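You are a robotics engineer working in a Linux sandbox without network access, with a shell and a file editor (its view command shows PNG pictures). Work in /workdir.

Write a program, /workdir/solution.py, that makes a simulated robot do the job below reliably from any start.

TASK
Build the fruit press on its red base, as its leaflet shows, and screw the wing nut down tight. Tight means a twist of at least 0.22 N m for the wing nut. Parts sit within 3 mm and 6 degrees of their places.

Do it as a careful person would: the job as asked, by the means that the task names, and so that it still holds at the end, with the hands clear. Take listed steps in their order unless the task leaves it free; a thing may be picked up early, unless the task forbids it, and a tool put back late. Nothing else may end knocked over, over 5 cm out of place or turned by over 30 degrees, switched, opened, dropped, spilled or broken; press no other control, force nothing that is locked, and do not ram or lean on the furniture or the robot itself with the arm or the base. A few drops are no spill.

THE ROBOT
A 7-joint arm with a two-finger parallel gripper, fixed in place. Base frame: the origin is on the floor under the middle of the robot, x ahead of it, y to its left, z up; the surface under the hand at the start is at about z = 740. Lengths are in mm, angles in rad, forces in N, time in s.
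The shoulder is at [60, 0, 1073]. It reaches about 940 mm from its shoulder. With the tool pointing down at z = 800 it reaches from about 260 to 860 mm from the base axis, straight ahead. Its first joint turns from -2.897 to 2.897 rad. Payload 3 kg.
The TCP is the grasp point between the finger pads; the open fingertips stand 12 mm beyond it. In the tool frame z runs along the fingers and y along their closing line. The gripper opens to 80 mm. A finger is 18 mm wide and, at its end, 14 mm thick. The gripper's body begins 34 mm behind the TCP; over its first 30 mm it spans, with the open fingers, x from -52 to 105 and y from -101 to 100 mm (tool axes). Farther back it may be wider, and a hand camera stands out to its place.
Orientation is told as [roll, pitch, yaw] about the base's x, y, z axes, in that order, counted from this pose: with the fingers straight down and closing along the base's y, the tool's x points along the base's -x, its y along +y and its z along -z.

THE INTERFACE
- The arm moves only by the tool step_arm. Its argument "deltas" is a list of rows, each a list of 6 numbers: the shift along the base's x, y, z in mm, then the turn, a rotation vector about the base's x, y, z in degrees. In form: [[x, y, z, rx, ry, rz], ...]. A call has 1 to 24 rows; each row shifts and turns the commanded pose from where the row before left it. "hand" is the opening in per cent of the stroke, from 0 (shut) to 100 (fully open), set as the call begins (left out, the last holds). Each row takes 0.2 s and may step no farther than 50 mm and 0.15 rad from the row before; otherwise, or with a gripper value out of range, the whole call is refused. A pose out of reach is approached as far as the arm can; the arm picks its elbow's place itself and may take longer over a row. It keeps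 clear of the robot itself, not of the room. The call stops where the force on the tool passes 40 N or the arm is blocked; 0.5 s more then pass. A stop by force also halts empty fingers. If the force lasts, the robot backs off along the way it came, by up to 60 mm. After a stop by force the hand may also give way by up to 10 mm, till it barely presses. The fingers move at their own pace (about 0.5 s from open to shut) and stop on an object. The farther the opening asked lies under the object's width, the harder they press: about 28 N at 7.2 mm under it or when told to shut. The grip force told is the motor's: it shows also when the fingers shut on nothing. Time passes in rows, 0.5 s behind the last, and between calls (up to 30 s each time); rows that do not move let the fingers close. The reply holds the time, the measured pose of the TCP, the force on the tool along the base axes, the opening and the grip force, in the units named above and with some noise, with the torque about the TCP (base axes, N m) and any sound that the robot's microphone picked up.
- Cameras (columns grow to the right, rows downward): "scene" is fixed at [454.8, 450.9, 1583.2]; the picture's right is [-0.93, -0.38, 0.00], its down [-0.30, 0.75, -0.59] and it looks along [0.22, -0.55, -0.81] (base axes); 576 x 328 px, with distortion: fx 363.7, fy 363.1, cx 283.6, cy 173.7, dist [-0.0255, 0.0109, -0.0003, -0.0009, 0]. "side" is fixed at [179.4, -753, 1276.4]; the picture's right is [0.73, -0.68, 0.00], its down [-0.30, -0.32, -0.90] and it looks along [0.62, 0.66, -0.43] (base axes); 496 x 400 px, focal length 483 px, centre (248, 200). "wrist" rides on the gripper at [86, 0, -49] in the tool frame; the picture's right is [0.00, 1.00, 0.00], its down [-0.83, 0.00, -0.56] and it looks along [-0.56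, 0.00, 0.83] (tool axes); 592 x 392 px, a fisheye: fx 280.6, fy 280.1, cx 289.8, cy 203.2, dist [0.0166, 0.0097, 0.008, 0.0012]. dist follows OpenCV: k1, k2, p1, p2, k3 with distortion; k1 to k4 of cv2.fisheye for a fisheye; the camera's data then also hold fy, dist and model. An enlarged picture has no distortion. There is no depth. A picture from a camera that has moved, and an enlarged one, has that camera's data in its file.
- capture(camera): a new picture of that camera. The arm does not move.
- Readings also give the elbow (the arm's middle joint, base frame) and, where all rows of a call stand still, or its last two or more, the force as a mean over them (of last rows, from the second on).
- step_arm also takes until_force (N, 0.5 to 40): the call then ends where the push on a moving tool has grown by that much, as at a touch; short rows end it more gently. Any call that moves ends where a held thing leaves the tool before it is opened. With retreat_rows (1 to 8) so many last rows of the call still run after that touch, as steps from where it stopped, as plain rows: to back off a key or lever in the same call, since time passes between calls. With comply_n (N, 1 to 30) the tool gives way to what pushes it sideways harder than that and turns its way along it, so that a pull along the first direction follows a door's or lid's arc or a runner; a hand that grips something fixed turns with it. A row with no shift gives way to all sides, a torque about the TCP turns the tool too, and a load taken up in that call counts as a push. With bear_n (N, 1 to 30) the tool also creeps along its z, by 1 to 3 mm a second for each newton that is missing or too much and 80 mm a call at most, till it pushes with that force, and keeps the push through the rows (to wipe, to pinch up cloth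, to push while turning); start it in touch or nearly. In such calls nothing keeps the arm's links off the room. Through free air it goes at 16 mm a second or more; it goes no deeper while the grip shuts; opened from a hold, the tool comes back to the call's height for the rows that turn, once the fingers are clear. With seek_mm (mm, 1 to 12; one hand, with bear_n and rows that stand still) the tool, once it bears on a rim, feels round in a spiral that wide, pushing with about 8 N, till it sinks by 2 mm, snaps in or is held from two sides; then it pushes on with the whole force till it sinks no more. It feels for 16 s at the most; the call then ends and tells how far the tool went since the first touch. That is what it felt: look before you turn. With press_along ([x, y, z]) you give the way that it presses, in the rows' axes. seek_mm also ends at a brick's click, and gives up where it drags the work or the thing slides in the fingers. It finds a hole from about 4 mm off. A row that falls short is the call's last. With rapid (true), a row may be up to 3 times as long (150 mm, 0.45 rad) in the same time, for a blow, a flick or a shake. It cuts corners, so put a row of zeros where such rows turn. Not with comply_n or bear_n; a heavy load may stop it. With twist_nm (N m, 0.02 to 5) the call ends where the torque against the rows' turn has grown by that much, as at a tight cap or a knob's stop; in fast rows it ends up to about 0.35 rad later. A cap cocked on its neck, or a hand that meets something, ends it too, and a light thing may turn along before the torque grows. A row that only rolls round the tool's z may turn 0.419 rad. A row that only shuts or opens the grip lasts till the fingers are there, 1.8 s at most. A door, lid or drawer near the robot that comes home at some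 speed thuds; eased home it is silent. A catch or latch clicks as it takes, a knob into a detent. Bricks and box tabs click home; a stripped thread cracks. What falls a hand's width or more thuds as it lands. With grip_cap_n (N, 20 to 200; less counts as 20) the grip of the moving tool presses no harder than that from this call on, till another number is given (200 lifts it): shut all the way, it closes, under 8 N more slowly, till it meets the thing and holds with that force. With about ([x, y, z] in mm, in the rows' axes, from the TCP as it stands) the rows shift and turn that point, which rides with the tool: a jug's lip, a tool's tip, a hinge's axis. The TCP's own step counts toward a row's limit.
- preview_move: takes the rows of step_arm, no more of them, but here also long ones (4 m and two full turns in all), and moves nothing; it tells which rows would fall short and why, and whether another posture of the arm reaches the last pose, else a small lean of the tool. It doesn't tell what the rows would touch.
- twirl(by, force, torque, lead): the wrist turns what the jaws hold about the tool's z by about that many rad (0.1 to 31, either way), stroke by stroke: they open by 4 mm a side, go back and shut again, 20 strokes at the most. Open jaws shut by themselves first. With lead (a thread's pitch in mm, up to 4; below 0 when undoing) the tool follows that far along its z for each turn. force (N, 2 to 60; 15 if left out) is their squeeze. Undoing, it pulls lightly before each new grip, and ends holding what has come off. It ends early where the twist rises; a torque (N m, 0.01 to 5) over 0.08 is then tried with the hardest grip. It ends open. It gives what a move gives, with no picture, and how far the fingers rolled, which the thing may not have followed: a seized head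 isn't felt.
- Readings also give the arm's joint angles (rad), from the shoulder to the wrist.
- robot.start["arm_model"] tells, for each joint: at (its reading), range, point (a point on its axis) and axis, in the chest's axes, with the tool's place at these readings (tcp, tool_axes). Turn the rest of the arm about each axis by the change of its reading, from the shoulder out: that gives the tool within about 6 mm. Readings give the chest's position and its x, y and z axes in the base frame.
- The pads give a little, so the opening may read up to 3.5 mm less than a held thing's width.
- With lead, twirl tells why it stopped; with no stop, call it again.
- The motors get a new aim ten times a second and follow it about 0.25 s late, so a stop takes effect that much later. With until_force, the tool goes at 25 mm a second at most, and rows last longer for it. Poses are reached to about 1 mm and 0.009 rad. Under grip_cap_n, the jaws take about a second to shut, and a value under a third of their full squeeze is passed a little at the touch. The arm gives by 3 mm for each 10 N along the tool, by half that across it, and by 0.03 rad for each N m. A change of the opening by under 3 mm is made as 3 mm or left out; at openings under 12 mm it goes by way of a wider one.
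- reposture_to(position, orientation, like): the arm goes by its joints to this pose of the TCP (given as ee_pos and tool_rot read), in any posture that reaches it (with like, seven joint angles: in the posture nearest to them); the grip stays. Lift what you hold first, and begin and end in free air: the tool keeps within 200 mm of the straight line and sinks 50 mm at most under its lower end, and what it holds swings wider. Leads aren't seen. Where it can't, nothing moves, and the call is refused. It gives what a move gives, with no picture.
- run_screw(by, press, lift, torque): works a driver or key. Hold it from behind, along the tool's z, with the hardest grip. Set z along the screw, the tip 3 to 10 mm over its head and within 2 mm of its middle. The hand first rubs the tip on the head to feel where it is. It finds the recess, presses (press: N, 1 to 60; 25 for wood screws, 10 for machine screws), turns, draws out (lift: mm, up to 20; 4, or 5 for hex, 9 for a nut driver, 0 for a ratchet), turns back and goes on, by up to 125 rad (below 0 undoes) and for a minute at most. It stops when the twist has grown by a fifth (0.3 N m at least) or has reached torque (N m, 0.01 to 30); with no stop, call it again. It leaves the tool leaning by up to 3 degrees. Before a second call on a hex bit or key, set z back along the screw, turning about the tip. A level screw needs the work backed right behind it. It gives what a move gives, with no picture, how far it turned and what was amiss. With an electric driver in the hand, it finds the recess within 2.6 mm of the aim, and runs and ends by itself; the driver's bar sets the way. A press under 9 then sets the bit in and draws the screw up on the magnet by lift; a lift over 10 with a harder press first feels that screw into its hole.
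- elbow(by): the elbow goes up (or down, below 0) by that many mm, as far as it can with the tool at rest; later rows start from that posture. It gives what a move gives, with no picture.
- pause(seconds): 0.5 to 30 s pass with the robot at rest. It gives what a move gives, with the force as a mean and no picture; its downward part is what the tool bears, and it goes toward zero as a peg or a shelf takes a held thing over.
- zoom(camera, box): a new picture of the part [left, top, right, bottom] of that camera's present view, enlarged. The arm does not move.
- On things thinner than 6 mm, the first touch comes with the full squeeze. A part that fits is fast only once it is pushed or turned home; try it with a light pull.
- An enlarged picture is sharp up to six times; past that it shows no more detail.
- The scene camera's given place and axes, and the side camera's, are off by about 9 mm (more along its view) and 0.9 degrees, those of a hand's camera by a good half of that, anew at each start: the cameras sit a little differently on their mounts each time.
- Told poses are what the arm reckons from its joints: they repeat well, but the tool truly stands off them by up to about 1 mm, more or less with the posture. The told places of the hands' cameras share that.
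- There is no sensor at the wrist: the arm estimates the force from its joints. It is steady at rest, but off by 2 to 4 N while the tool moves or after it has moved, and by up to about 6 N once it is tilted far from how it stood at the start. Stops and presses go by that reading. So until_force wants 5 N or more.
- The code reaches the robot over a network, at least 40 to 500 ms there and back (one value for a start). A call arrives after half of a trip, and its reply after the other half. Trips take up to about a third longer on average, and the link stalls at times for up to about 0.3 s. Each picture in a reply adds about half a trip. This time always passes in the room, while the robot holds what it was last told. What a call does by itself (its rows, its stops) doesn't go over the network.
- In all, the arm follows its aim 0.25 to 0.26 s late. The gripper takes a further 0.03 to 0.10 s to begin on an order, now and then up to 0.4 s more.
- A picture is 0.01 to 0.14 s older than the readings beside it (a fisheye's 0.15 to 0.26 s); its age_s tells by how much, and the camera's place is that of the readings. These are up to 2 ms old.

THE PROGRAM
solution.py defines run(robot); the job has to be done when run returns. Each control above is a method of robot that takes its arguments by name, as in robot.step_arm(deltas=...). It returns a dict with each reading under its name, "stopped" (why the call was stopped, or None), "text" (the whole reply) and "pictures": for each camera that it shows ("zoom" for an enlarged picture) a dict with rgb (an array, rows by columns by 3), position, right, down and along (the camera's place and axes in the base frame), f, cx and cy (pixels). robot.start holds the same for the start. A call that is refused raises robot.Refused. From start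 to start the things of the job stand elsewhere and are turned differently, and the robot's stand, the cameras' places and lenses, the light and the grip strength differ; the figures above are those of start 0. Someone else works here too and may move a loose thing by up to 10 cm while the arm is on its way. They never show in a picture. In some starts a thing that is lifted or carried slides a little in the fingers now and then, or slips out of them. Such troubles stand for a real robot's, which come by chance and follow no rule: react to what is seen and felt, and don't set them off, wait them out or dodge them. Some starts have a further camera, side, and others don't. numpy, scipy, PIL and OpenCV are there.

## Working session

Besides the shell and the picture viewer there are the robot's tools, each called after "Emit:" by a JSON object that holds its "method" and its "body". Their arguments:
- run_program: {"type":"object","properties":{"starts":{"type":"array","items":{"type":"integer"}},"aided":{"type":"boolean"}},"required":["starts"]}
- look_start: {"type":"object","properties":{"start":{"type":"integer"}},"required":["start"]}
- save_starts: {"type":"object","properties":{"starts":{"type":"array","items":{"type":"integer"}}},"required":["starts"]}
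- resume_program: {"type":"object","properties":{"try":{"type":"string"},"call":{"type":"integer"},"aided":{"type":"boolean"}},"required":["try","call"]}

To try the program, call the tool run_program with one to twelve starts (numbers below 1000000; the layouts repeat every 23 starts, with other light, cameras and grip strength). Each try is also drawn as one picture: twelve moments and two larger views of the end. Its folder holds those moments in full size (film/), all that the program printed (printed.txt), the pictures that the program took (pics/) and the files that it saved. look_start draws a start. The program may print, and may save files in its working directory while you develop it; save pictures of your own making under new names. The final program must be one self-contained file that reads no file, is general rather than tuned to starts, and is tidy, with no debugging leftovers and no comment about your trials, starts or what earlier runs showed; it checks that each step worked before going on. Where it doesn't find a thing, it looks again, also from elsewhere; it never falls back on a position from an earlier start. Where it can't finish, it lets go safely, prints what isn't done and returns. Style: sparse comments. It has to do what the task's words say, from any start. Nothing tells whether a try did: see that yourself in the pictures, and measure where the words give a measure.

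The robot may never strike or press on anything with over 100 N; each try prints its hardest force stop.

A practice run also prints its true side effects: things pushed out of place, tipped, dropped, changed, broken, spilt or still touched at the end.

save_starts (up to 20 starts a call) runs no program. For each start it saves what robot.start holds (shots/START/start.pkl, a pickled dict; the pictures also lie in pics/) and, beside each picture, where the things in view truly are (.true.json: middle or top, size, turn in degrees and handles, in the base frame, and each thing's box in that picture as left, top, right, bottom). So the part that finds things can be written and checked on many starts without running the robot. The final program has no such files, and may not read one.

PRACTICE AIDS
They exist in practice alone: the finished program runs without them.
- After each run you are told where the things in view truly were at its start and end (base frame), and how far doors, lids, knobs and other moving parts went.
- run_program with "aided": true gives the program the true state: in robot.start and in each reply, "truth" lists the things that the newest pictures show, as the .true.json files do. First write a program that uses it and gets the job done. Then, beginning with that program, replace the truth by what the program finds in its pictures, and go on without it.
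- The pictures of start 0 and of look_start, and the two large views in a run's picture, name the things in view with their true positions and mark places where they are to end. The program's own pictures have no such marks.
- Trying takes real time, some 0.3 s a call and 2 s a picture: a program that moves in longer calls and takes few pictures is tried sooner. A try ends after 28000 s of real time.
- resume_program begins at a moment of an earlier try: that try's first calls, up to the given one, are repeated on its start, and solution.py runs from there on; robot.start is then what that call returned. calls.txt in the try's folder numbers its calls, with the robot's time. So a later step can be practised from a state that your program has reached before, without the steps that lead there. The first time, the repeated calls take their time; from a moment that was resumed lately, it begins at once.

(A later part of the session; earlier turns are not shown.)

Emit:
{"method": "run_program", "body": {"starts": [0,1,2,3,4,5,6,7,8,9,10,11], "aided": true}}

```text
start 0: the program ran to its end; ended at 31 s after 25 calls; force stops 0; side effects: none; picture: runs/018_start0/film.png
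truly, at the start (base frame, mm): oak stave middle [815.0, 196.0, 788.0], turned 178.0 degrees; oak stave middle [813.0, 158.0, 788.0], turned 178.0 degrees; oak stave middle [812.0, 120.0, 788.0], turned 178.0 degrees; oak stave middle [810.0, 82.0, 788.0], turned 178.0 degrees; oak stave middle [809.0, 44.0, 788.0], turned 178.0 degrees; oak stave middle [861.0, 194.0, 788.0], turned 178.0 degrees; oak stave middle [859.0, 156.0, 788.0], turned 178.0 degrees; oak stave middle [858.0, 118.0, 788.0], turned 178.0 degrees; oak stave middle [856.0, 80.0, 788.0], turned 178.0 degrees; oak stave middle [855.0, 42.0, 788.0], turned 178.0 degrees; strainer plate middle [650.0, -193.0, 748.0], turned 86.0 degrees; pressing plate middle [857.0, -177.0, 753.0], turned 155.0 degrees; pressing block middle [656.0, -312.0, 752.0], turned 166.0 degrees; pressing block middle [689.0, -455.0, 752.0], turned -137.0 degrees; thrust collar middle [796.0, -443.0, 744.0], turned -31.0 degrees; top hoop middle [622.0, -3.0, 746.0], turned 141.0 degrees
truly, at the end (base frame, mm): oak stave middle [815.0, 196.0, 788.0], turned 178.0 degrees; oak stave middle [813.0, 158.0, 788.0], turned 178.0 degrees; oak stave middle [812.0, 120.0, 788.0], turned 178.0 degrees; oak stave middle [810.0, 82.0, 788.0], turned 178.0 degrees; oak stave middle [809.0, 44.0, 788.0], turned 178.0 degrees; oak stave middle [861.0, 194.0, 788.0], turned 178.0 degrees; oak stave middle [859.0, 156.0, 788.0], turned 178.0 degrees; oak stave middle [858.0, 118.0, 788.0], turned 178.0 degrees; oak stave middle [856.0, 80.0, 788.0], turned 178.0 degrees; oak stave middle [855.0, 42.0, 788.0], turned 178.0 degrees; strainer plate middle [650.0, -193.0, 748.0], turned 86.0 degrees; pressing plate middle [857.0,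 -177.0, 753.0], turned 155.0 degrees; pressing block middle [656.0, -312.0, 752.0], turned 166.0 degrees; pressing block middle [689.0, -455.0, 752.0], turned -137.0 degrees; thrust collar middle [796.0, -443.0, 744.0], turned -31.0 degrees; top hoop middle [622.0, -3.0, 746.0], turned 141.0 degrees
[ 740. -330.  740.] 0.39 [-0.49 -0.13  0.19]
[740. -30. 740.] 0.2 [-0.28  0.15  0.43]
[740. 270. 740.] 0.39 [ 0.31  0.39 -0.41]
[740. 570. 740.] 0.55 [ 0.3  -0.17  0.29]
[480. 570. 740.] 0.2 [-0.33  0.24  0.63]
[480. 270. 740.] 0.2 [ 0.7  -0.17 -0.87]
[480. -30. 740.] 0.2 [-0.3   0.67  0.43]
[ 480. -330.  740.] 0.2 [ 0.34 -0.72 -0.27]

start 1: the program ran to its end; ended at 34 s after 25 calls; force stops 0; side effects: none; picture: runs/018_start1/film.png
truly, at the start (base frame, mm): oak stave middle [688.0, 187.0, 788.0], turned 145.0 degrees; oak stave middle [666.0, 156.0, 788.0], turned 145.0 degrees; oak stave middle [644.0, 124.0, 788.0], turned 145.0 degrees; oak stave middle [622.0, 93.0, 788.0], turned 145.0 degrees; oak stave middle [600.0, 62.0, 788.0], turned 145.0 degrees; oak stave middle [726.0, 160.0, 788.0], turned 145.0 degrees; oak stave middle [704.0, 129.0, 788.0], turned 145.0 degrees; oak stave middle [682.0, 98.0, 788.0], turned 145.0 degrees; oak stave middle [660.0, 67.0, 788.0], turned 145.0 degrees; oak stave middle [638.0, 36.0, 788.0], turned 145.0 degrees; strainer plate middle [379.0, -283.0, 748.0], turned -81.0 degrees; pressing plate middle [558.0, -309.0, 753.0], turned -76.0 degrees; pressing block middle [655.0, -457.0, 752.0], turned -127.0 degrees; pressing block middle [717.0, -210.0, 752.0], turned -154.0 degrees; thrust collar middle [518.0, -473.0, 744.0], turned -103.0 degrees; top hoop middle [407.0, -99.0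, 746.0], turned 172.0 degrees
truly, at the end (base frame, mm): oak stave middle [688.0, 187.0, 788.0], turned 145.0 degrees; oak stave middle [666.0, 156.0, 788.0], turned 145.0 degrees; oak stave middle [644.0, 124.0, 788.0], turned 145.0 degrees; oak stave middle [622.0, 93.0, 788.0], turned 145.0 degrees; oak stave middle [600.0, 62.0, 788.0], turned 145.0 degrees; oak stave middle [726.0, 160.0, 788.0], turned 145.0 degrees; oak stave middle [704.0, 129.0, 788.0], turned 145.0 degrees; oak stave middle [682.0, 98.0, 788.0], turned 145.0 degrees; oak stave middle [660.0, 67.0, 788.0], turned 145.0 degrees; oak stave middle [638.0, 36.0, 788.0], turned 145.0 degrees; strainer plate middle [379.0, -283.0, 748.0], turned -81.0 degrees; pressing plate middle [558.0, -309.0, 753.0], turned -76.0 degrees; pressing block middle [655.0, -457.0, 752.0], turned -127.0 degrees; pressing block middle [717.0, -210.0, 752.0], turned -154.0 degrees; thrust collar middle [518.0, -473.0, 744.0], turned -103.0 degrees; top hoop middle [407.0, -99.0, 746.0], turned 172.0 degrees
[ 740. -330.  740.] 0.39 [ 0.01 -0.03 -0.21]
[740. -30. 740.] 0.2 [-0.28 -0.15  0.23]
[740. 270. 740.] 0.39 [-0.29 -0.01  0.39]
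[740. 570. 740.] 0.55 [-0.2  -0.47 -0.81]
[480. 570. 740.] 0.2 [1.07 0.04 0.43]
[480. 270. 740.] 0.2 [ 0.1   0.13 -0.57]
[480. -30. 740.] 0.2 [-0.1  -0.63  0.53]
[ 480. -330.  740.] 0.2 [-0.46 -0.22 -0.07]

start 2: the program ran to its end; ended at 24 s after 26 calls; force stops 0; side effects: none; picture: runs/018_start2/film.png
truly, at the start (base frame, mm): oak stave middle [769.0, 215.0, 788.0], turned 171.0 degrees; oak stave middle [764.0, 178.0, 788.0], turned 171.0 degrees; oak stave middle [758.0, 140.0, 788.0], turned 171.0 degrees; oak stave middle [752.0, 103.0, 788.0], turned 171.0 degrees; oak stave middle [746.0, 65.0, 788.0], turned 171.0 degrees; oak stave middle [815.0, 208.0, 788.0], turned 171.0 degrees; oak stave middle [809.0, 171.0, 788.0], turned 171.0 degrees; oak stave middle [803.0, 133.0, 788.0], turned 171.0 degrees; oak stave middle [798.0, 96.0, 788.0], turned 171.0 degrees; oak stave middle [792.0, 58.0, 788.0], turned 171.0 degrees; strainer plate middle [599.0, -480.0, 748.0], turned -137.0 degrees; pressing plate middle [814.0, -367.0, 753.0], turned 135.0 degrees; pressing block middle [669.0, -273.0, 752.0], turned 72.0 degrees; pressing block middle [634.0, -380.0, 752.0], turned -107.0 degrees; thrust collar middle [580.0, -130.0, 744.0], turned -160.0 degrees; top hoop middle [587.0, -10.0, 746.0], turned -174.0 degrees
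truly, at the end (base frame, mm): oak stave middle [769.0, 215.0, 788.0], turned 171.0 degrees; oak stave middle [764.0, 178.0, 788.0], turned 171.0 degrees; oak stave middle [758.0, 140.0, 788.0], turned 171.0 degrees; oak stave middle [752.0, 103.0, 788.0], turned 171.0 degrees; oak stave middle [746.0, 65.0, 788.0], turned 171.0 degrees; oak stave middle [815.0, 208.0, 788.0], turned 171.0 degrees; oak stave middle [809.0, 171.0, 788.0], turned 171.0 degrees; oak stave middle [803.0, 133.0, 788.0], turned 171.0 degrees; oak stave middle [798.0, 96.0, 788.0], turned 171.0 degrees; oak stave middle [792.0, 58.0, 788.0], turned 171.0 degrees; strainer plate middle [599.0, -480.0, 748.0], turned -137.0 degrees; pressing plate middle [814.0, -367.0, 753.0], turned 135.0 degrees; pressing block middle [669.0, -273.0, 752.0], turned 72.0 degrees; pressing block middle [634.0, -380.0, 752.0], turned -107.0 degrees; thrust collar middle [580.0, -130.0, 744.0], turned -160.0 degrees; top hoop middle [587.0, -10.0, 746.0], turned -174.0 degrees
[ 740. -330.  740.] 0.39 [-0.49  0.17  0.09]
[740. -30. 740.] 0.2 [ 0.52  0.25 -0.17]
[740. 270. 740.] 0.39 [-0.29  0.19 -0.01]
[740. 570. 740.] 0.55 [-0.   -0.17  0.19]
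[480. 570. 740.] 0.2 [0.07 0.04 0.03]
[480. 270. 740.] 0.2 [-0.1   0.03 -0.17]
[480. -30. 740.] 0.2 [-0.1  -0.33  0.23]
[ 480. -330.  740.] 0.2 [0.04 0.18 0.03]

start 3: the program ran to its end; ended at 27 s after 25 calls; force stops 0; side effects: none; picture: runs/018_start3/film.png
truly, at the start (base frame, mm): oak stave middle [733.0, 220.0, 788.0], turned 159.0 degrees; oak stave middle [719.0, 185.0, 788.0], turned 159.0 degrees; oak stave middle [706.0, 149.0, 788.0], turned 159.0 degrees; oak stave middle [692.0, 114.0, 788.0], turned 159.0 degrees; oak stave middle [678.0, 78.0, 788.0], turned 159.0 degrees; oak stave middle [776.0, 204.0, 788.0], turned 159.0 degrees; oak stave middle [762.0, 168.0, 788.0], turned 159.0 degrees; oak stave middle [749.0, 133.0, 788.0], turned 159.0 degrees; oak stave middle [735.0, 97.0, 788.0], turned 159.0 degrees; oak stave middle [721.0, 62.0, 788.0], turned 159.0 degrees; strainer plate middle [572.0, -151.0, 748.0], turned -153.0 degrees; pressing plate middle [569.0, -324.0, 753.0], turned -99.0 degrees; pressing block middle [809.0, -204.0, 752.0], turned -65.0 degrees; pressing block middle [782.0, -304.0, 752.0], turned -103.0 degrees; thrust collar middle [797.0, -415.0, 744.0], turned -9.0 degrees; top hoop middle [531.0, -6.0, 746.0], turned -42.0 degrees
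truly, at the end (base frame, mm): oak stave middle [733.0, 220.0, 788.0], turned 159.0 degrees; oak stave middle [719.0, 185.0, 788.0], turned 159.0 degrees; oak stave middle [706.0, 149.0, 788.0], turned 159.0 degrees; oak stave middle [692.0, 114.0, 788.0], turned 159.0 degrees; oak stave middle [678.0, 78.0, 788.0], turned 159.0 degrees; oak stave middle [776.0, 204.0, 788.0], turned 159.0 degrees; oak stave middle [762.0, 168.0, 788.0], turned 159.0 degrees; oak stave middle [749.0, 133.0, 788.0], turned 159.0 degrees; oak stave middle [735.0, 97.0, 788.0], turned 159.0 degrees; oak stave middle [721.0, 62.0, 788.0], turned 159.0 degrees; strainer plate middle [572.0, -151.0, 748.0], turned -153.0 degrees; pressing plate middle [569.0, -324.0, 753.0], turned -99.0 degrees; pressing block middle [809.0, -204.0, 752.0], turned -65.0 degrees; pressing block middle [782.0, -304.0, 752.0], turned -103.0 degrees; thrust collar middle [797.0, -415.0, 744.0], turned -9.0 degrees; top hoop middle [531.0, -6.0, 746.0], turned -42.0 degrees
[ 740. -330.  740.] 0.39 [-0.79 -0.33  0.59]
[740. -30. 740.] 0.2 [ 0.52 -0.55 -0.47]
[740. 270. 740.] 0.39 [-0.19  0.39  0.29]
[740. 570. 740.] 0.55 [ 0.2   0.13 -0.21]
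[480. 570. 740.] 0.2 [-0.13 -0.16  0.43]
[480. 270. 740.] 0.2 [ 0.7   0.93 -0.17]
[480. -30. 740.] 0.2 [ 0.6  -0.53 -0.07]
[ 480. -330.  740.] 0.2 [-0.56  0.08 -0.27]

start 4: the program ran to its end; ended at 31 s after 25 calls; force stops 0; side effects: none; picture: runs/018_start4/film.png
truly, at the start (base frame, mm): oak stave middle [687.0, 435.0, 788.0], turned -177.0 degrees; oak stave middle [689.0, 397.0, 788.0], turned -177.0 degrees; oak stave middle [691.0, 359.0, 788.0], turned -177.0 degrees; oak stave middle [692.0, 321.0, 788.0], turned -177.0 degrees; oak stave middle [694.0, 283.0, 788.0], turned -177.0 degrees; oak stave middle [733.0, 437.0, 788.0], turned -177.0 degrees; oak stave middle [735.0, 399.0, 788.0], turned -177.0 degrees; oak stave middle [737.0, 361.0, 788.0], turned -177.0 degrees; oak stave middle [738.0, 323.0, 788.0], turned -177.0 degrees; oak stave middle [740.0, 285.0, 788.0], turned -177.0 degrees; strainer plate middle [429.0, 19.0, 748.0], turned 54.0 degrees; pressing plate middle [660.0, -179.0, 753.0], turned 98.0 degrees; pressing block middle [686.0, 1.0, 752.0], turned -123.0 degrees; pressing block middle [526.0, -153.0, 752.0], turned 58.0 degrees; thrust collar middle [527.0, 55.0, 744.0], turned 62.0 degrees; top hoop middle [446.0, 274.0, 746.0], turned -31.0 degrees
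truly, at the end (base frame, mm): oak stave middle [687.0, 435.0, 788.0], turned -177.0 degrees; oak stave middle [689.0, 397.0, 788.0], turned -177.0 degrees; oak stave middle [691.0, 359.0, 788.0], turned -177.0 degrees; oak stave middle [692.0, 321.0, 788.0], turned -177.0 degrees; oak stave middle [694.0, 283.0, 788.0], turned -177.0 degrees; oak stave middle [733.0, 437.0, 788.0], turned -177.0 degrees; oak stave middle [735.0, 399.0, 788.0], turned -177.0 degrees; oak stave middle [737.0, 361.0, 788.0], turned -177.0 degrees; oak stave middle [738.0, 323.0, 788.0], turned -177.0 degrees; oak stave middle [740.0, 285.0, 788.0], turned -177.0 degrees; strainer plate middle [429.0, 19.0, 748.0], turned 54.0 degrees; pressing plate middle [660.0, -179.0, 753.0], turned 98.0 degrees; pressing block middle [686.0, 1.0, 752.0], turned -123.0 degrees; pressing block middle [526.0, -153.0, 752.0], turned 58.0 degrees; thrust collar middle [527.0, 55.0, 744.0], turned 62.0 degrees; top hoop middle [446.0, 274.0, 746.0], turned -31.0 degrees
[ 740. -330.  740.] 0.39 [-0.39 -0.43 -0.71]
[740. -30. 740.] 0.2 [0.52 0.45 0.43]
[740. 270. 740.] 0.39 [ 0.11 -0.81 -0.81]
[740. 570. 740.] 0.55 [-0.5   0.23  0.29]
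[480. 570. 740.] 0.2 [0.37 0.54 0.23]
[480. 270. 740.] 0.2 [0.5  0.43 0.23]
[480. -30. 740.] 0.2 [-0.5  -0.13  0.03]
[ 480. -330.  740.] 0.2 [0.34 0.48 0.13]

start 5: the program ran to its end; ended at 25 s after 25 calls; force stops 0; side effects: none; picture: runs/018_start5/film.png
truly, at the start (base frame, mm): oak stave middle [681.0, 442.0, 788.0], turned -171.0 degrees; oak stave middle [687.0, 404.0, 788.0], turned -171.0 degrees; oak stave middle [693.0, 367.0, 788.0], turned -171.0 degrees; oak stave middle [698.0, 329.0, 788.0], turned -171.0 degrees; oak stave middle [704.0, 292.0, 788.0], turned -171.0 degrees; oak stave middle [726.0, 449.0, 788.0], turned -171.0 degrees; oak stave middle [732.0, 411.0, 788.0], turned -171.0 degrees; oak stave middle [738.0, 374.0, 788.0], turned -171.0 degrees; oak stave middle [744.0, 336.0, 788.0], turned -171.0 degrees; oak stave middle [750.0, 299.0, 788.0], turned -171.0 degrees; strainer plate middle [482.0, -118.0, 748.0], turned -5.0 degrees; pressing plate middle [714.0, 149.0, 753.0], turned 101.0 degrees; pressing block middle [557.0, 98.0, 752.0], turned 91.0 degrees; pressing block middle [519.0, 314.0, 752.0], turned 156.0 degrees; thrust collar middle [484.0, 41.0, 744.0], turned 168.0 degrees; top hoop middle [456.0, 596.0, 746.0], turned 149.0 degrees
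truly, at the end (base frame, mm): oak stave middle [681.0, 442.0, 788.0], turned -171.0 degrees; oak stave middle [687.0, 404.0, 788.0], turned -171.0 degrees; oak stave middle [693.0, 367.0, 788.0], turned -171.0 degrees; oak stave middle [698.0, 329.0, 788.0], turned -171.0 degrees; oak stave middle [704.0, 292.0, 788.0], turned -171.0 degrees; oak stave middle [726.0, 449.0, 788.0], turned -171.0 degrees; oak stave middle [732.0, 411.0, 788.0], turned -171.0 degrees; oak stave middle [738.0, 374.0, 788.0], turned -171.0 degrees; oak stave middle [744.0, 336.0, 788.0], turned -171.0 degrees; oak stave middle [750.0, 299.0, 788.0], turned -171.0 degrees; strainer plate middle [482.0, -118.0, 748.0], turned -5.0 degrees; pressing plate middle [714.0, 149.0, 753.0], turned 101.0 degrees; pressing block middle [557.0, 98.0, 752.0], turned 91.0 degrees; pressing block middle [519.0, 314.0, 752.0], turned 156.0 degrees; thrust collar middle [484.0, 41.0, 744.0], turned 168.0 degrees; top hoop middle [456.0, 596.0, 746.0], turned 149.0 degrees
[ 740. -330.  740.] 0.39 [-1.09 -0.13  0.19]
[740. -30. 740.] 0.2 [0.22 0.05 0.23]
[740. 270. 740.] 0.39 [ 0.01 -0.21  0.59]
[740. 570. 740.] 0.55 [-0.1   0.63 -0.61]
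[480. 570. 740.] 0.2 [-0.13 -0.16  0.83]
[480. 270. 740.] 0.2 [0.2  0.13 0.13]
[480. -30. 740.] 0.2 [-0.5   0.47  0.23]
[ 480. -330.  740.] 0.2 [ 0.24 -0.72 -0.27]

start 6: the program ran to its end; ended at 29 s after 25 calls; force stops 0; side effects: none; picture: runs/018_start6/film.png
truly, at the start (base frame, mm): oak stave middle [599.0, 305.0, 788.0], turned -150.0 degrees; oak stave middle [618.0, 272.0, 788.0], turned -150.0 degrees; oak stave middle [637.0, 239.0, 788.0], turned -150.0 degrees; oak stave middle [657.0, 206.0, 788.0], turned -150.0 degrees; oak stave middle [676.0, 173.0, 788.0], turned -150.0 degrees; oak stave middle [639.0, 328.0, 788.0], turned -150.0 degrees; oak stave middle [658.0, 295.0, 788.0], turned -150.0 degrees; oak stave middle [677.0, 262.0, 788.0], turned -150.0 degrees; oak stave middle [696.0, 229.0, 788.0], turned -150.0 degrees; oak stave middle [715.0, 197.0, 788.0], turned -150.0 degrees; strainer plate middle [428.0, 29.0, 748.0], turned -92.0 degrees; pressing plate middle [659.0, -129.0, 753.0], turned 47.0 degrees; pressing block middle [534.0, -35.0, 752.0], turned 42.0 degrees; pressing block middle [613.0, -241.0, 752.0], turned 140.0 degrees; thrust collar middle [747.0, -121.0, 744.0], turned 155.0 degrees; top hoop middle [443.0, 152.0, 746.0], turned 169.0 degrees
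truly, at the end (base frame, mm): oak stave middle [599.0, 305.0, 788.0], turned -150.0 degrees; oak stave middle [618.0, 272.0, 788.0], turned -150.0 degrees; oak stave middle [637.0, 239.0, 788.0], turned -150.0 degrees; oak stave middle [657.0, 206.0, 788.0], turned -150.0 degrees; oak stave middle [676.0, 173.0, 788.0], turned -150.0 degrees; oak stave middle [639.0, 328.0, 788.0], turned -150.0 degrees; oak stave middle [658.0, 295.0, 788.0], turned -150.0 degrees; oak stave middle [677.0, 262.0, 788.0], turned -150.0 degrees; oak stave middle [696.0, 229.0, 788.0], turned -150.0 degrees; oak stave middle [715.0, 197.0, 788.0], turned -150.0 degrees; strainer plate middle [428.0, 29.0, 748.0], turned -92.0 degrees; pressing plate middle [659.0, -129.0, 753.0], turned 47.0 degrees; pressing block middle [534.0, -35.0, 752.0], turned 42.0 degrees; pressing block middle [613.0, -241.0, 752.0], turned 140.0 degrees; thrust collar middle [747.0, -121.0, 744.0], turned 155.0 degrees; top hoop middle [443.0, 152.0, 746.0], turned 169.0 degrees
[ 740. -330.  740.] 0.39 [-0.99  0.17 -0.71]
[740. -30. 740.] 0.2 [ 0.32  0.45 -0.27]
[740. 270. 740.] 0.39 [-0.29 -0.21  0.19]
[740. 570. 740.] 0.55 [-0.4   0.13 -0.31]
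[480. 570. 740.] 0.2 [ 0.27 -0.56  0.83]
[480. 270. 740.] 0.2 [ 0.2   0.63 -0.57]
[480. -30. 740.] 0.2 [-0.6  -0.23  0.63]
[ 480. -330.  740.] 0.2 [ 0.24  0.18 -0.37]

start 7: the program ran to its end; ended at 32 s after 25 calls; force stops 0; side effects: none; picture: runs/018_start7/film.png
truly, at the start (base frame, mm): oak stave middle [729.0, 268.0, 788.0], turned -179.0 degrees; oak stave middle [730.0, 230.0, 788.0], turned -179.0 degrees; oak stave middle [731.0, 192.0, 788.0], turned -179.0 degrees; oak stave middle [731.0, 154.0, 788.0], turned -179.0 degrees; oak stave middle [732.0, 116.0, 788.0], turned -179.0 degrees; oak stave middle [775.0, 269.0, 788.0], turned -179.0 degrees; oak stave middle [776.0, 231.0, 788.0], turned -179.0 degrees; oak stave middle [777.0, 193.0, 788.0], turned -179.0 degrees; oak stave middle [777.0, 155.0, 788.0], turned -179.0 degrees; oak stave middle [778.0, 117.0, 788.0], turned -179.0 degrees; strainer plate middle [576.0, -303.0, 748.0], turned -55.0 degrees; pressing plate middle [707.0, -316.0, 753.0], turned 21.0 degrees; pressing block middle [633.0, -153.0, 752.0], turned 49.0 degrees; pressing block middle [752.0, -173.0, 752.0], turned 75.0 degrees; thrust collar middle [489.0, -173.0, 744.0], turned -112.0 degrees; top hoop middle [491.0, -18.0, 746.0], turned -156.0 degrees
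truly, at the end (base frame, mm): oak stave middle [729.0, 268.0, 788.0], turned -179.0 degrees; oak stave middle [730.0, 230.0, 788.0], turned -179.0 degrees; oak stave middle [731.0, 192.0, 788.0], turned -179.0 degrees; oak stave middle [731.0, 154.0, 788.0], turned -179.0 degrees; oak stave middle [732.0, 116.0, 788.0], turned -179.0 degrees; oak stave middle [775.0, 269.0, 788.0], turned -179.0 degrees; oak stave middle [776.0, 231.0, 788.0], turned -179.0 degrees; oak stave middle [777.0, 193.0, 788.0], turned -179.0 degrees; oak stave middle [777.0, 155.0, 788.0], turned -179.0 degrees; oak stave middle [778.0, 117.0, 788.0], turned -179.0 degrees; strainer plate middle [576.0, -303.0, 748.0], turned -55.0 degrees; pressing plate middle [707.0, -316.0, 753.0], turned 21.0 degrees; pressing block middle [633.0, -153.0, 752.0], turned 49.0 degrees; pressing block middle [752.0, -173.0, 752.0], turned 75.0 degrees; thrust collar middle [489.0, -173.0, 744.0], turned -112.0 degrees; top hoop middle [491.0, -18.0, 746.0], turned -156.0 degrees
[ 740. -330.  740.] 0.39 [ 0.41  0.17 -0.11]
[740. -30. 740.] 0.2 [-0.58 -0.35  0.03]
[740. 270. 740.] 0.39 [ 0.31  0.79 -0.01]
[740. 570. 740.] 0.55 [-0.1   0.33  0.39]
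[480. 570. 740.] 0.2 [-0.33 -0.36  0.03]
[480. 270. 740.] 0.2 [0.8  0.73 0.23]
[480. -30. 740.] 0.2 [-0.1   0.57 -0.07]
[ 480. -330.  740.] 0.2 [ 0.14 -1.02  0.13]

start 8: the program ran to its end; ended at 30 s after 25 calls; force stops 0; side effects: none; picture: runs/018_start8/film.png
truly, at the start (base frame, mm): oak stave middle [700.0, 244.0, 788.0], turned 180.0 degrees; oak stave middle [700.0, 206.0, 788.0], turned 180.0 degrees; oak stave middle [699.0, 168.0, 788.0], turned 180.0 degrees; oak stave middle [699.0, 130.0, 788.0], turned 180.0 degrees; oak stave middle [699.0, 92.0, 788.0], turned 180.0 degrees; oak stave middle [746.0, 244.0, 788.0], turned 180.0 degrees; oak stave middle [746.0, 206.0, 788.0], turned 180.0 degrees; oak stave middle [745.0, 168.0, 788.0], turned 180.0 degrees; oak stave middle [745.0, 130.0, 788.0], turned 180.0 degrees; oak stave middle [745.0, 92.0, 788.0], turned 180.0 degrees; strainer plate middle [561.0, -457.0, 748.0], turned 20.0 degrees; pressing plate middle [579.0, -221.0, 753.0], turned 59.0 degrees; pressing block middle [753.0, -266.0, 752.0], turned -124.0 degrees; pressing block middle [401.0, -173.0, 752.0], turned 102.0 degrees; thrust collar middle [663.0, -386.0, 744.0], turned -103.0 degrees; top hoop middle [471.0, 20.0, 746.0], turned 103.0 degrees
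truly, at the end (base frame, mm): oak stave middle [700.0, 244.0, 788.0], turned 180.0 degrees; oak stave middle [700.0, 206.0, 788.0], turned 180.0 degrees; oak stave middle [699.0, 168.0, 788.0], turned 180.0 degrees; oak stave middle [699.0, 130.0, 788.0], turned 180.0 degrees; oak stave middle [699.0, 92.0, 788.0], turned 180.0 degrees; oak stave middle [746.0, 244.0, 788.0], turned 180.0 degrees; oak stave middle [746.0, 206.0, 788.0], turned 180.0 degrees; oak stave middle [745.0, 168.0, 788.0], turned 180.0 degrees; oak stave middle [745.0, 130.0, 788.0], turned 180.0 degrees; oak stave middle [745.0, 92.0, 788.0], turned 180.0 degrees; strainer plate middle [561.0, -457.0, 748.0], turned 20.0 degrees; pressing plate middle [579.0, -221.0, 753.0], turned 59.0 degrees; pressing block middle [753.0, -266.0, 752.0], turned -124.0 degrees; pressing block middle [401.0, -173.0, 752.0], turned 102.0 degrees; thrust collar middle [663.0, -386.0, 744.0], turned -103.0 degrees; top hoop middle [471.0, 20.0, 746.0], turned 103.0 degrees
[ 740. -330.  740.] 0.39 [ 0.01 -0.13 -0.11]
[740. -30. 740.] 0.2 [-0.28  0.35  0.23]
[740. 270. 740.] 0.39 [-0.29 -0.01 -0.01]
[740. 570. 740.] 0.55 [0.2  0.33 0.19]
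[480. 570. 740.] 0.2 [ 0.07 -0.36  0.13]
[480. 270. 740.] 0.2 [-0.4   0.03  0.03]
[480. -30. 740.] 0.2 [-0.3  -0.33  0.13]
[ 480. -330.  740.] 0.2 [ 0.44  0.38 -0.17]

start 9: the program ran to its end; ended at 26 s after 25 calls; force stops 0; side effects: none; picture: runs/018_start9/film.png
truly, at the start (base frame, mm): oak stave middle [687.0, 279.0, 788.0], turned -160.0 degrees; oak stave middle [700.0, 243.0, 788.0], turned -160.0 degrees; oak stave middle [713.0, 207.0, 788.0], turned -160.0 degrees; oak stave middle [726.0, 172.0, 788.0], turned -160.0 degrees; oak stave middle [739.0, 136.0, 788.0], turned -160.0 degrees; oak stave middle [730.0, 294.0, 788.0], turned -160.0 degrees; oak stave middle [743.0, 259.0, 788.0], turned -160.0 degrees; oak stave middle [756.0, 223.0, 788.0], turned -160.0 degrees; oak stave middle [769.0, 187.0, 788.0], turned -160.0 degrees; oak stave middle [782.0, 151.0, 788.0], turned -160.0 degrees; strainer plate middle [499.0, -78.0, 748.0], turned -53.0 degrees; pressing plate middle [707.0, -175.0, 753.0], turned 39.0 degrees; pressing block middle [394.0, -144.0, 752.0], turned 179.0 degrees; pressing block middle [687.0, -398.0, 752.0], turned -104.0 degrees; thrust collar middle [766.0, -35.0, 744.0], turned 36.0 degrees; top hoop middle [527.0, 209.0, 746.0], turned -78.0 degrees
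truly, at the end (base frame, mm): oak stave middle [687.0, 279.0, 788.0], turned -160.0 degrees; oak stave middle [700.0, 243.0, 788.0], turned -160.0 degrees; oak stave middle [713.0, 207.0, 788.0], turned -160.0 degrees; oak stave middle [726.0, 172.0, 788.0], turned -160.0 degrees; oak stave middle [739.0, 136.0, 788.0], turned -160.0 degrees; oak stave middle [730.0, 294.0, 788.0], turned -160.0 degrees; oak stave middle [743.0, 259.0, 788.0], turned -160.0 degrees; oak stave middle [756.0, 223.0, 788.0], turned -160.0 degrees; oak stave middle [769.0, 187.0, 788.0], turned -160.0 degrees; oak stave middle [782.0, 151.0, 788.0], turned -160.0 degrees; strainer plate middle [499.0, -78.0, 748.0], turned -53.0 degrees; pressing plate middle [707.0, -175.0, 753.0], turned 39.0 degrees; pressing block middle [394.0, -144.0, 752.0], turned 179.0 degrees; pressing block middle [687.0, -398.0, 752.0], turned -104.0 degrees; thrust collar middle [766.0, -35.0, 744.0], turned 36.0 degrees; top hoop middle [527.0, 209.0, 746.0], turned -78.0 degrees
[ 740. -330.  740.] 0.39 [ 0.01  0.17 -0.51]
[740. -30. 740.] 0.2 [0.12 0.55 0.63]
[740. 270. 740.] 0.39 [ 0.41 -0.71 -0.21]
[740. 570. 740.] 0.55 [-0.3  -0.07 -0.21]
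[480. 570. 740.] 0.2 [ 0.77 -0.66  0.33]
[480. 270. 740.] 0.2 [-0.3   0.53  0.63]
[480. -30. 740.] 0.2 [-0.3   0.07  0.13]
[ 480. -330.  740.] 0.2 [ 0.34  0.38 -0.27]

start 10: the program ran to its end; ended at 30 s after 25 calls; force stops 0; side effects: none; picture: runs/018_start10/film.png
truly, at the start (base frame, mm): oak stave middle [680.0, 311.0, 788.0], turned 148.0 degrees; oak stave middle [661.0, 278.0, 788.0], turned 148.0 degrees; oak stave middle [641.0, 246.0, 788.0], turned 148.0 degrees; oak stave middle [621.0, 213.0, 788.0], turned 148.0 degrees; oak stave middle [601.0, 181.0, 788.0], turned 148.0 degrees; oak stave middle [720.0, 287.0, 788.0], turned 148.0 degrees; oak stave middle [700.0, 254.0, 788.0], turned 148.0 degrees; oak stave middle [680.0, 222.0, 788.0], turned 148.0 degrees; oak stave middle [660.0, 189.0, 788.0], turned 148.0 degrees; oak stave middle [640.0, 157.0, 788.0], turned 148.0 degrees; strainer plate middle [598.0, -198.0, 748.0], turned -139.0 degrees; pressing plate middle [438.0, 36.0, 753.0], turned 61.0 degrees; pressing block middle [719.0, 77.0, 752.0], turned -109.0 degrees; pressing block middle [709.0, -238.0, 752.0], turned -22.0 degrees; thrust collar middle [755.0, -71.0, 744.0], turned -91.0 degrees; top hoop middle [496.0, 198.0, 746.0], turned 3.0 degrees
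truly, at the end (base frame, mm): oak stave middle [680.0, 311.0, 788.0], turned 148.0 degrees; oak stave middle [661.0, 278.0, 788.0], turned 148.0 degrees; oak stave middle [641.0, 246.0, 788.0], turned 148.0 degrees; oak stave middle [621.0, 213.0, 788.0], turned 148.0 degrees; oak stave middle [601.0, 181.0, 788.0], turned 148.0 degrees; oak stave middle [720.0, 287.0, 788.0], turned 148.0 degrees; oak stave middle [700.0, 254.0, 788.0], turned 148.0 degrees; oak stave middle [680.0, 222.0, 788.0], turned 148.0 degrees; oak stave middle [660.0, 189.0, 788.0], turned 148.0 degrees; oak stave middle [640.0, 157.0, 788.0], turned 148.0 degrees; strainer plate middle [598.0, -198.0, 748.0], turned -139.0 degrees; pressing plate middle [438.0, 36.0, 753.0], turned 61.0 degrees; pressing block middle [719.0, 77.0, 752.0], turned -109.0 degrees; pressing block middle [709.0, -238.0, 752.0], turned -22.0 degrees; thrust collar middle [755.0, -71.0, 744.0], turned -91.0 degrees; top hoop middle [496.0, 198.0, 746.0], turned 3.0 degrees
[ 740. -330.  740.] 0.39 [ 0.51 -0.43 -1.21]
[740. -30. 740.] 0.2 [-0.08  0.35  0.23]
[740. 270. 740.] 0.39 [0.41 0.29 0.89]
[740. 570. 740.] 0.55 [ 0.5   0.23 -0.01]
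[480. 570. 740.] 0.2 [-0.33 -0.36 -0.17]
[480. 270. 740.] 0.2 [ 0.    0.13 -0.27]
[480. -30. 740.] 0.2 [-0.4   0.17 -0.37]
[ 480. -330.  740.] 0.2 [1.44 0.28 0.83]

start 11: the program ran to its end; ended at 30 s after 25 calls; force stops 0; side effects: none; picture: runs/018_start11/film.png
truly, at the start (base frame, mm): oak stave middle [693.0, 359.0, 788.0], turned -176.0 degrees; oak stave middle [696.0, 321.0, 788.0], turned -176.0 degrees; oak stave middle [698.0, 283.0, 788.0], turned -176.0 degrees; oak stave middle [701.0, 246.0, 788.0], turned -176.0 degrees; oak stave middle [703.0, 208.0, 788.0], turned -176.0 degrees; oak stave middle [739.0, 362.0, 788.0], turned -176.0 degrees; oak stave middle [741.0, 324.0, 788.0], turned -176.0 degrees; oak stave middle [744.0, 287.0, 788.0], turned -176.0 degrees; oak stave middle [747.0, 249.0, 788.0], turned -176.0 degrees; oak stave middle [749.0, 211.0, 788.0], turned -176.0 degrees; strainer plate middle [400.0, 168.0, 748.0], turned 131.0 degrees; pressing plate middle [644.0, -326.0, 753.0], turned -52.0 degrees; pressing block middle [456.0, -37.0, 752.0], turned 133.0 degrees; pressing block middle [515.0, -137.0, 752.0], turned 158.0 degrees; thrust collar middle [706.0, -126.0, 744.0], turned -63.0 degrees; top hoop middle [488.0, 341.0, 746.0], turned -120.0 degrees
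truly, at the end (base frame, mm): oak stave middle [693.0, 359.0, 788.0], turned -176.0 degrees; oak stave middle [696.0, 321.0, 788.0], turned -176.0 degrees; oak stave middle [698.0, 283.0, 788.0], turned -176.0 degrees; oak stave middle [701.0, 246.0, 788.0], turned -176.0 degrees; oak stave middle [703.0, 208.0, 788.0], turned -176.0 degrees; oak stave middle [739.0, 362.0, 788.0], turned -176.0 degrees; oak stave middle [741.0, 324.0, 788.0], turned -176.0 degrees; oak stave middle [744.0, 287.0, 788.0], turned -176.0 degrees; oak stave middle [747.0, 249.0, 788.0], turned -176.0 degrees; oak stave middle [749.0, 211.0, 788.0], turned -176.0 degrees; strainer plate middle [400.0, 168.0, 748.0], turned 131.0 degrees; pressing plate middle [644.0, -326.0, 753.0], turned -52.0 degrees; pressing block middle [456.0, -37.0, 752.0], turned 133.0 degrees; pressing block middle [515.0, -137.0, 752.0], turned 158.0 degrees; thrust collar middle [706.0, -126.0, 744.0], turned -63.0 degrees; top hoop middle [488.0, 341.0, 746.0], turned -120.0 degrees
[ 740. -330.  740.] 0.39 [-0.29 -0.03 -0.21]
[740. -30. 740.] 0.2 [-0.18 -0.05 -0.27]
[740. 270. 740.] 0.39 [ 0.11 -0.01 -0.21]
[740. 570. 740.] 0.55 [-0.5  -0.47 -0.31]
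[480. 570. 740.] 0.2 [ 0.17 -0.06  0.83]
[480. 270. 740.] 0.2 [-0.2   0.03 -0.47]
[480. -30. 740.] 0.2 [ 0.   -0.43  0.23]
[ 480. -330.  740.] 0.2 [-0.46  0.18 -0.07]
```

```bash
cd /workdir; ls; ls src dev runs; cat src/a_head.py src/b_view.py src/d_arm.py src/z_dbg.py
```

```text
dev
mont.py
pics
runs
shots
solution.py
src
start0
dev:
exp2_head.py
exp_head.py
lib0.py
m1.py
m2.py
m3.py
m4.py
m5.py
m6.py
v0.py
x1.npy
x2.npy
x3.npy

runs:
002_start0
003_start1
004_start1
005_start1
006_start1
007_start1
008_start1
009_start1
010_start1
011_start1
012_start1
013_start1
014_start1
015_start1
016_start1
017_start1
018_start0
018_start1
018_start10
018_start11
018_start2
018_start3
018_start4
018_start5
018_start6
018_start7
018_start8
018_start9

src:
a_head.py
b_view.py
d_arm.py
z_dbg.py
"""Builds the fruit press on its base and screws the wing nut down tight.

Things are found by fitting their edges to enlarged pictures of the wrist camera.
Lengths are in mm; the hand's orientation is (yaw, pitch, roll) with the yaw unwrapped.
"""
from dataclasses import dataclass, field
from itertools import product

import cv2
import numpy as np
from scipy.optimize import least_squares
from scipy.spatial.transform import Rotation

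UP = np.array([0., 0., 1.])
SHOULDER = np.array([60., 0., 1073.])
CAMERA_AT = np.array([86., 0., -49.])
CAMERA_AXES = np.array([[0, 1, 0], [-.8267, 0, -.5626], [-.5626, 0, .8267]]).T
YAW_RANGE = (-1.9, 3.3)


class GiveUp(Exception):
    pass


def turn(yaw, pitch=0., roll=0.):
    return Rotation.from_euler('xyz', [roll, pitch, yaw]).as_matrix()


def tool_axes(angles):
    return turn(*angles) * [-1, 1, -1]


def heading(angle):
    return np.array([np.cos(angle), np.sin(angle), 0.])


def azimuth(p):
    return np.arctan2(p[1] - SHOULDER[1], p[0] - SHOULDER[0])


def apart(a, b):
    return np.hypot(a[0] - b[0], a[1] - b[1])


def level(p, z):
    return np.array([p[0], p[1], z])


def yaws_like(yaw, period, p):
    """The yaws, a whole number of periods from this one, that the wrist can take at p."""
    low, high = azimuth(p) + np.array(YAW_RANGE)
    return np.arange(low + (yaw - low) % period, high, period)


# ---------------------------------------------------------------- pictures

class View:
    """An enlarged wrist picture; mount corrects the camera's place (mm) and turn (0.01 rad) on the hand."""

    def __init__(self, picture, tcp, opening, mount):
        self.rgb = picture['rgb']
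        self.f = picture['f']
        self.middle = np.array([picture['cx'], picture['cy']]) - .5
        self.told = Rotation.from_matrix(np.array([picture[k] for k in ('right', 'down', 'along')]).T).as_matrix()
        self.tcp, self.tool, self.opening = tcp, self.told @ CAMERA_AXES.T, opening
        self.remount(mount)
# ---------------------------------------------------------------- the arm

class Arm:
    def __init__(self, robot):
        self.robot = robot
        self.mount = np.zeros(6)
        self.read(robot.start)
        picture = robot.capture(camera='wrist')['pictures']['wrist']
        self.lens = picture['f'], np.array([picture['cx'], picture['cy']]), picture['rgb'].shape[1::-1]

    def read(self, reply):
        self.reply = reply
        self.p = np.array(reply['ee_pos'], float)
        self.opening = reply['opening']
        roll, pitch, yaw = reply['tool_rot']
        joints = reply['joint angles']
        near = azimuth(self.p) - joints[6]
        self.angles = np.array([near + (yaw - near + np.pi) % (2 * np.pi) - np.pi, pitch, roll])

    def step(self, rows, opening=None, **options):
        """Runs the rows; tells whether they ran to their end."""
        if opening is not None:
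            options['hand'] = float(np.clip(opening / .8, 0, 100))
        rows = np.asarray(rows, float).tolist()
        for i in range(0, len(rows), 24):
            self.read(self.robot.step_arm(deltas=rows[i:i + 24], **options))
            note(self, rows[i:i + 24], options)  #dbg
            if self.reply['stopped'] or 'short by' in self.reply['text']:
                return False
        return True

    def go(self, p, angles=None, pace=45., **options):
        angles = self.angles if angles is None else np.asarray(angles, float)
        way, swing = p - self.p, angles - self.angles
        n = int(max(np.linalg.norm(way) / pace, np.abs(swing[0]) / .14 + np.linalg.norm(swing[1:]) / .14)) + 1
        axes = [turn(*(self.angles + swing * i / n)) for i in range(n + 1)]
        turns = [Rotation.from_matrix(b @ a.T).as_rotvec(degrees=True) for a, b in zip(axes, axes[1:])]
        return self.step([np.r_[way / n, t] for t in turns], **options)

    def shift(self, way, pace=45., **options):
        n = int(np.linalg.norm(way) / pace) + 1
        return self.step([np.r_[np.asarray(way) / n, 0, 0, 0]] * n, **options)

    def rise(self, z, **options):
        return self.p[2] > z - 1 or self.shift(UP * (z - self.p[2]), **options)

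    def feel_down(self, z, force=7., pace=3.):
        """Sinks to z; tells whether it got there without touching anything."""
        return self.shift(UP * (z - self.p[2]), pace, until_force=force)

    def settle(self, p, across=np.eye(3)[:2], within=.45):
        for _ in range(6):
            off = p - self.p
            if np.abs(across @ off).max() < within and np.abs(off).max() < 1.:
                return
            self.shift(off * .8)

    def grip(self, opening):
        self.step(np.zeros((2, 6)), opening)

    def view(self, target, radius):
        """An enlarged wrist picture of the ball of that radius round target."""
        f, middle, size = self.lens
        axes = tool_axes(self.angles)
        q = (target - self.p - axes @ CAMERA_AT) @ axes @ CAMERA_AXES
        side = np.hypot(q[0], q[1]) + 1e-9
        half = np.clip(f * np.arctan(radius / np.linalg.norm(q)), 50, 170)
        centre = np.clip(middle + f * np.arctan2(side, q[2]) * q[:2] / side, half, np.array(size) - half)
        reply = self.robot.zoom(camera='wrist', box=np.r_[centre - half, centre + half].round(2).tolist())
        keep(self, reply, target, radius)  #dbg
        return View(reply['pictures']['zoom'], self.p, self.opening, self.mount)


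def wrist_points(p, axes):
    flange = p - 207 * axes[:, 2]
    back = SHOULDER - flange
    back -= (back @ axes[:, 2]) * axes[:, 2]
    return flange, flange + 88 * back / np.linalg.norm(back)


def reachable(p, angles):
    wrist = wrist_points(p, tool_axes(angles))[1]
    return (250 < np.linalg.norm(wrist - SHOULDER) < 706 and apart(p, SHOULDER) > 230
            and YAW_RANGE[0] <= angles[0] - azimuth(p) <= YAW_RANGE[1])


import pickle as _pickle, os as _os
np.set_printoptions(precision=2, suppress=True, linewidth=220)
_LOG = []
_KNOWN = ('clock','ee_pos','tool_rot','contact_force','wrist_torque','opening','finger_force','joint angles','elbow','chest position','chest axes',"joints allow a turn about the tool's z of",'mean force','truth','stops so far')
def note(arm, rows, options):
    r = arm.reply
    extra = [l[:90] for l in r['text'].split('\n') if l.split(':')[0] not in _KNOWN]
    with open('moves.txt', 'a') as f:
        print('%.1f' % r['clock'], len(rows), np.sum(rows, 0).round(1), options, '->', arm.p, arm.angles, 'F', r['contact_force'], r['wrist_torque'], 'op', r['opening'], 'elb', r['elbow'], extra or '', file=f)
    if any('heard' in l or 'limit' in l or 'short' in l or 'blocked' in l for l in extra): print('  ! %.1f' % r['clock'], arm.p, extra)
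def keep(arm, reply, target, radius):
    pic = {k: v for k, v in reply['pictures']['zoom'].items() if k != 'rgb'}
    _LOG.append(dict(pic=pic, tcp=arm.p, angles=arm.angles, opening=arm.opening, mount=arm.mount, target=target, radius=radius, truth=reply.get('truth'), clock=arm.reply['clock']))
    _pickle.dump(_LOG, open('views.pkl', 'wb'))
def dbg(*a):
    print('[%d %.0f]' % (len(_LOG) - 1, _LOG[-1]['clock'] if _LOG else 0), *a)
```

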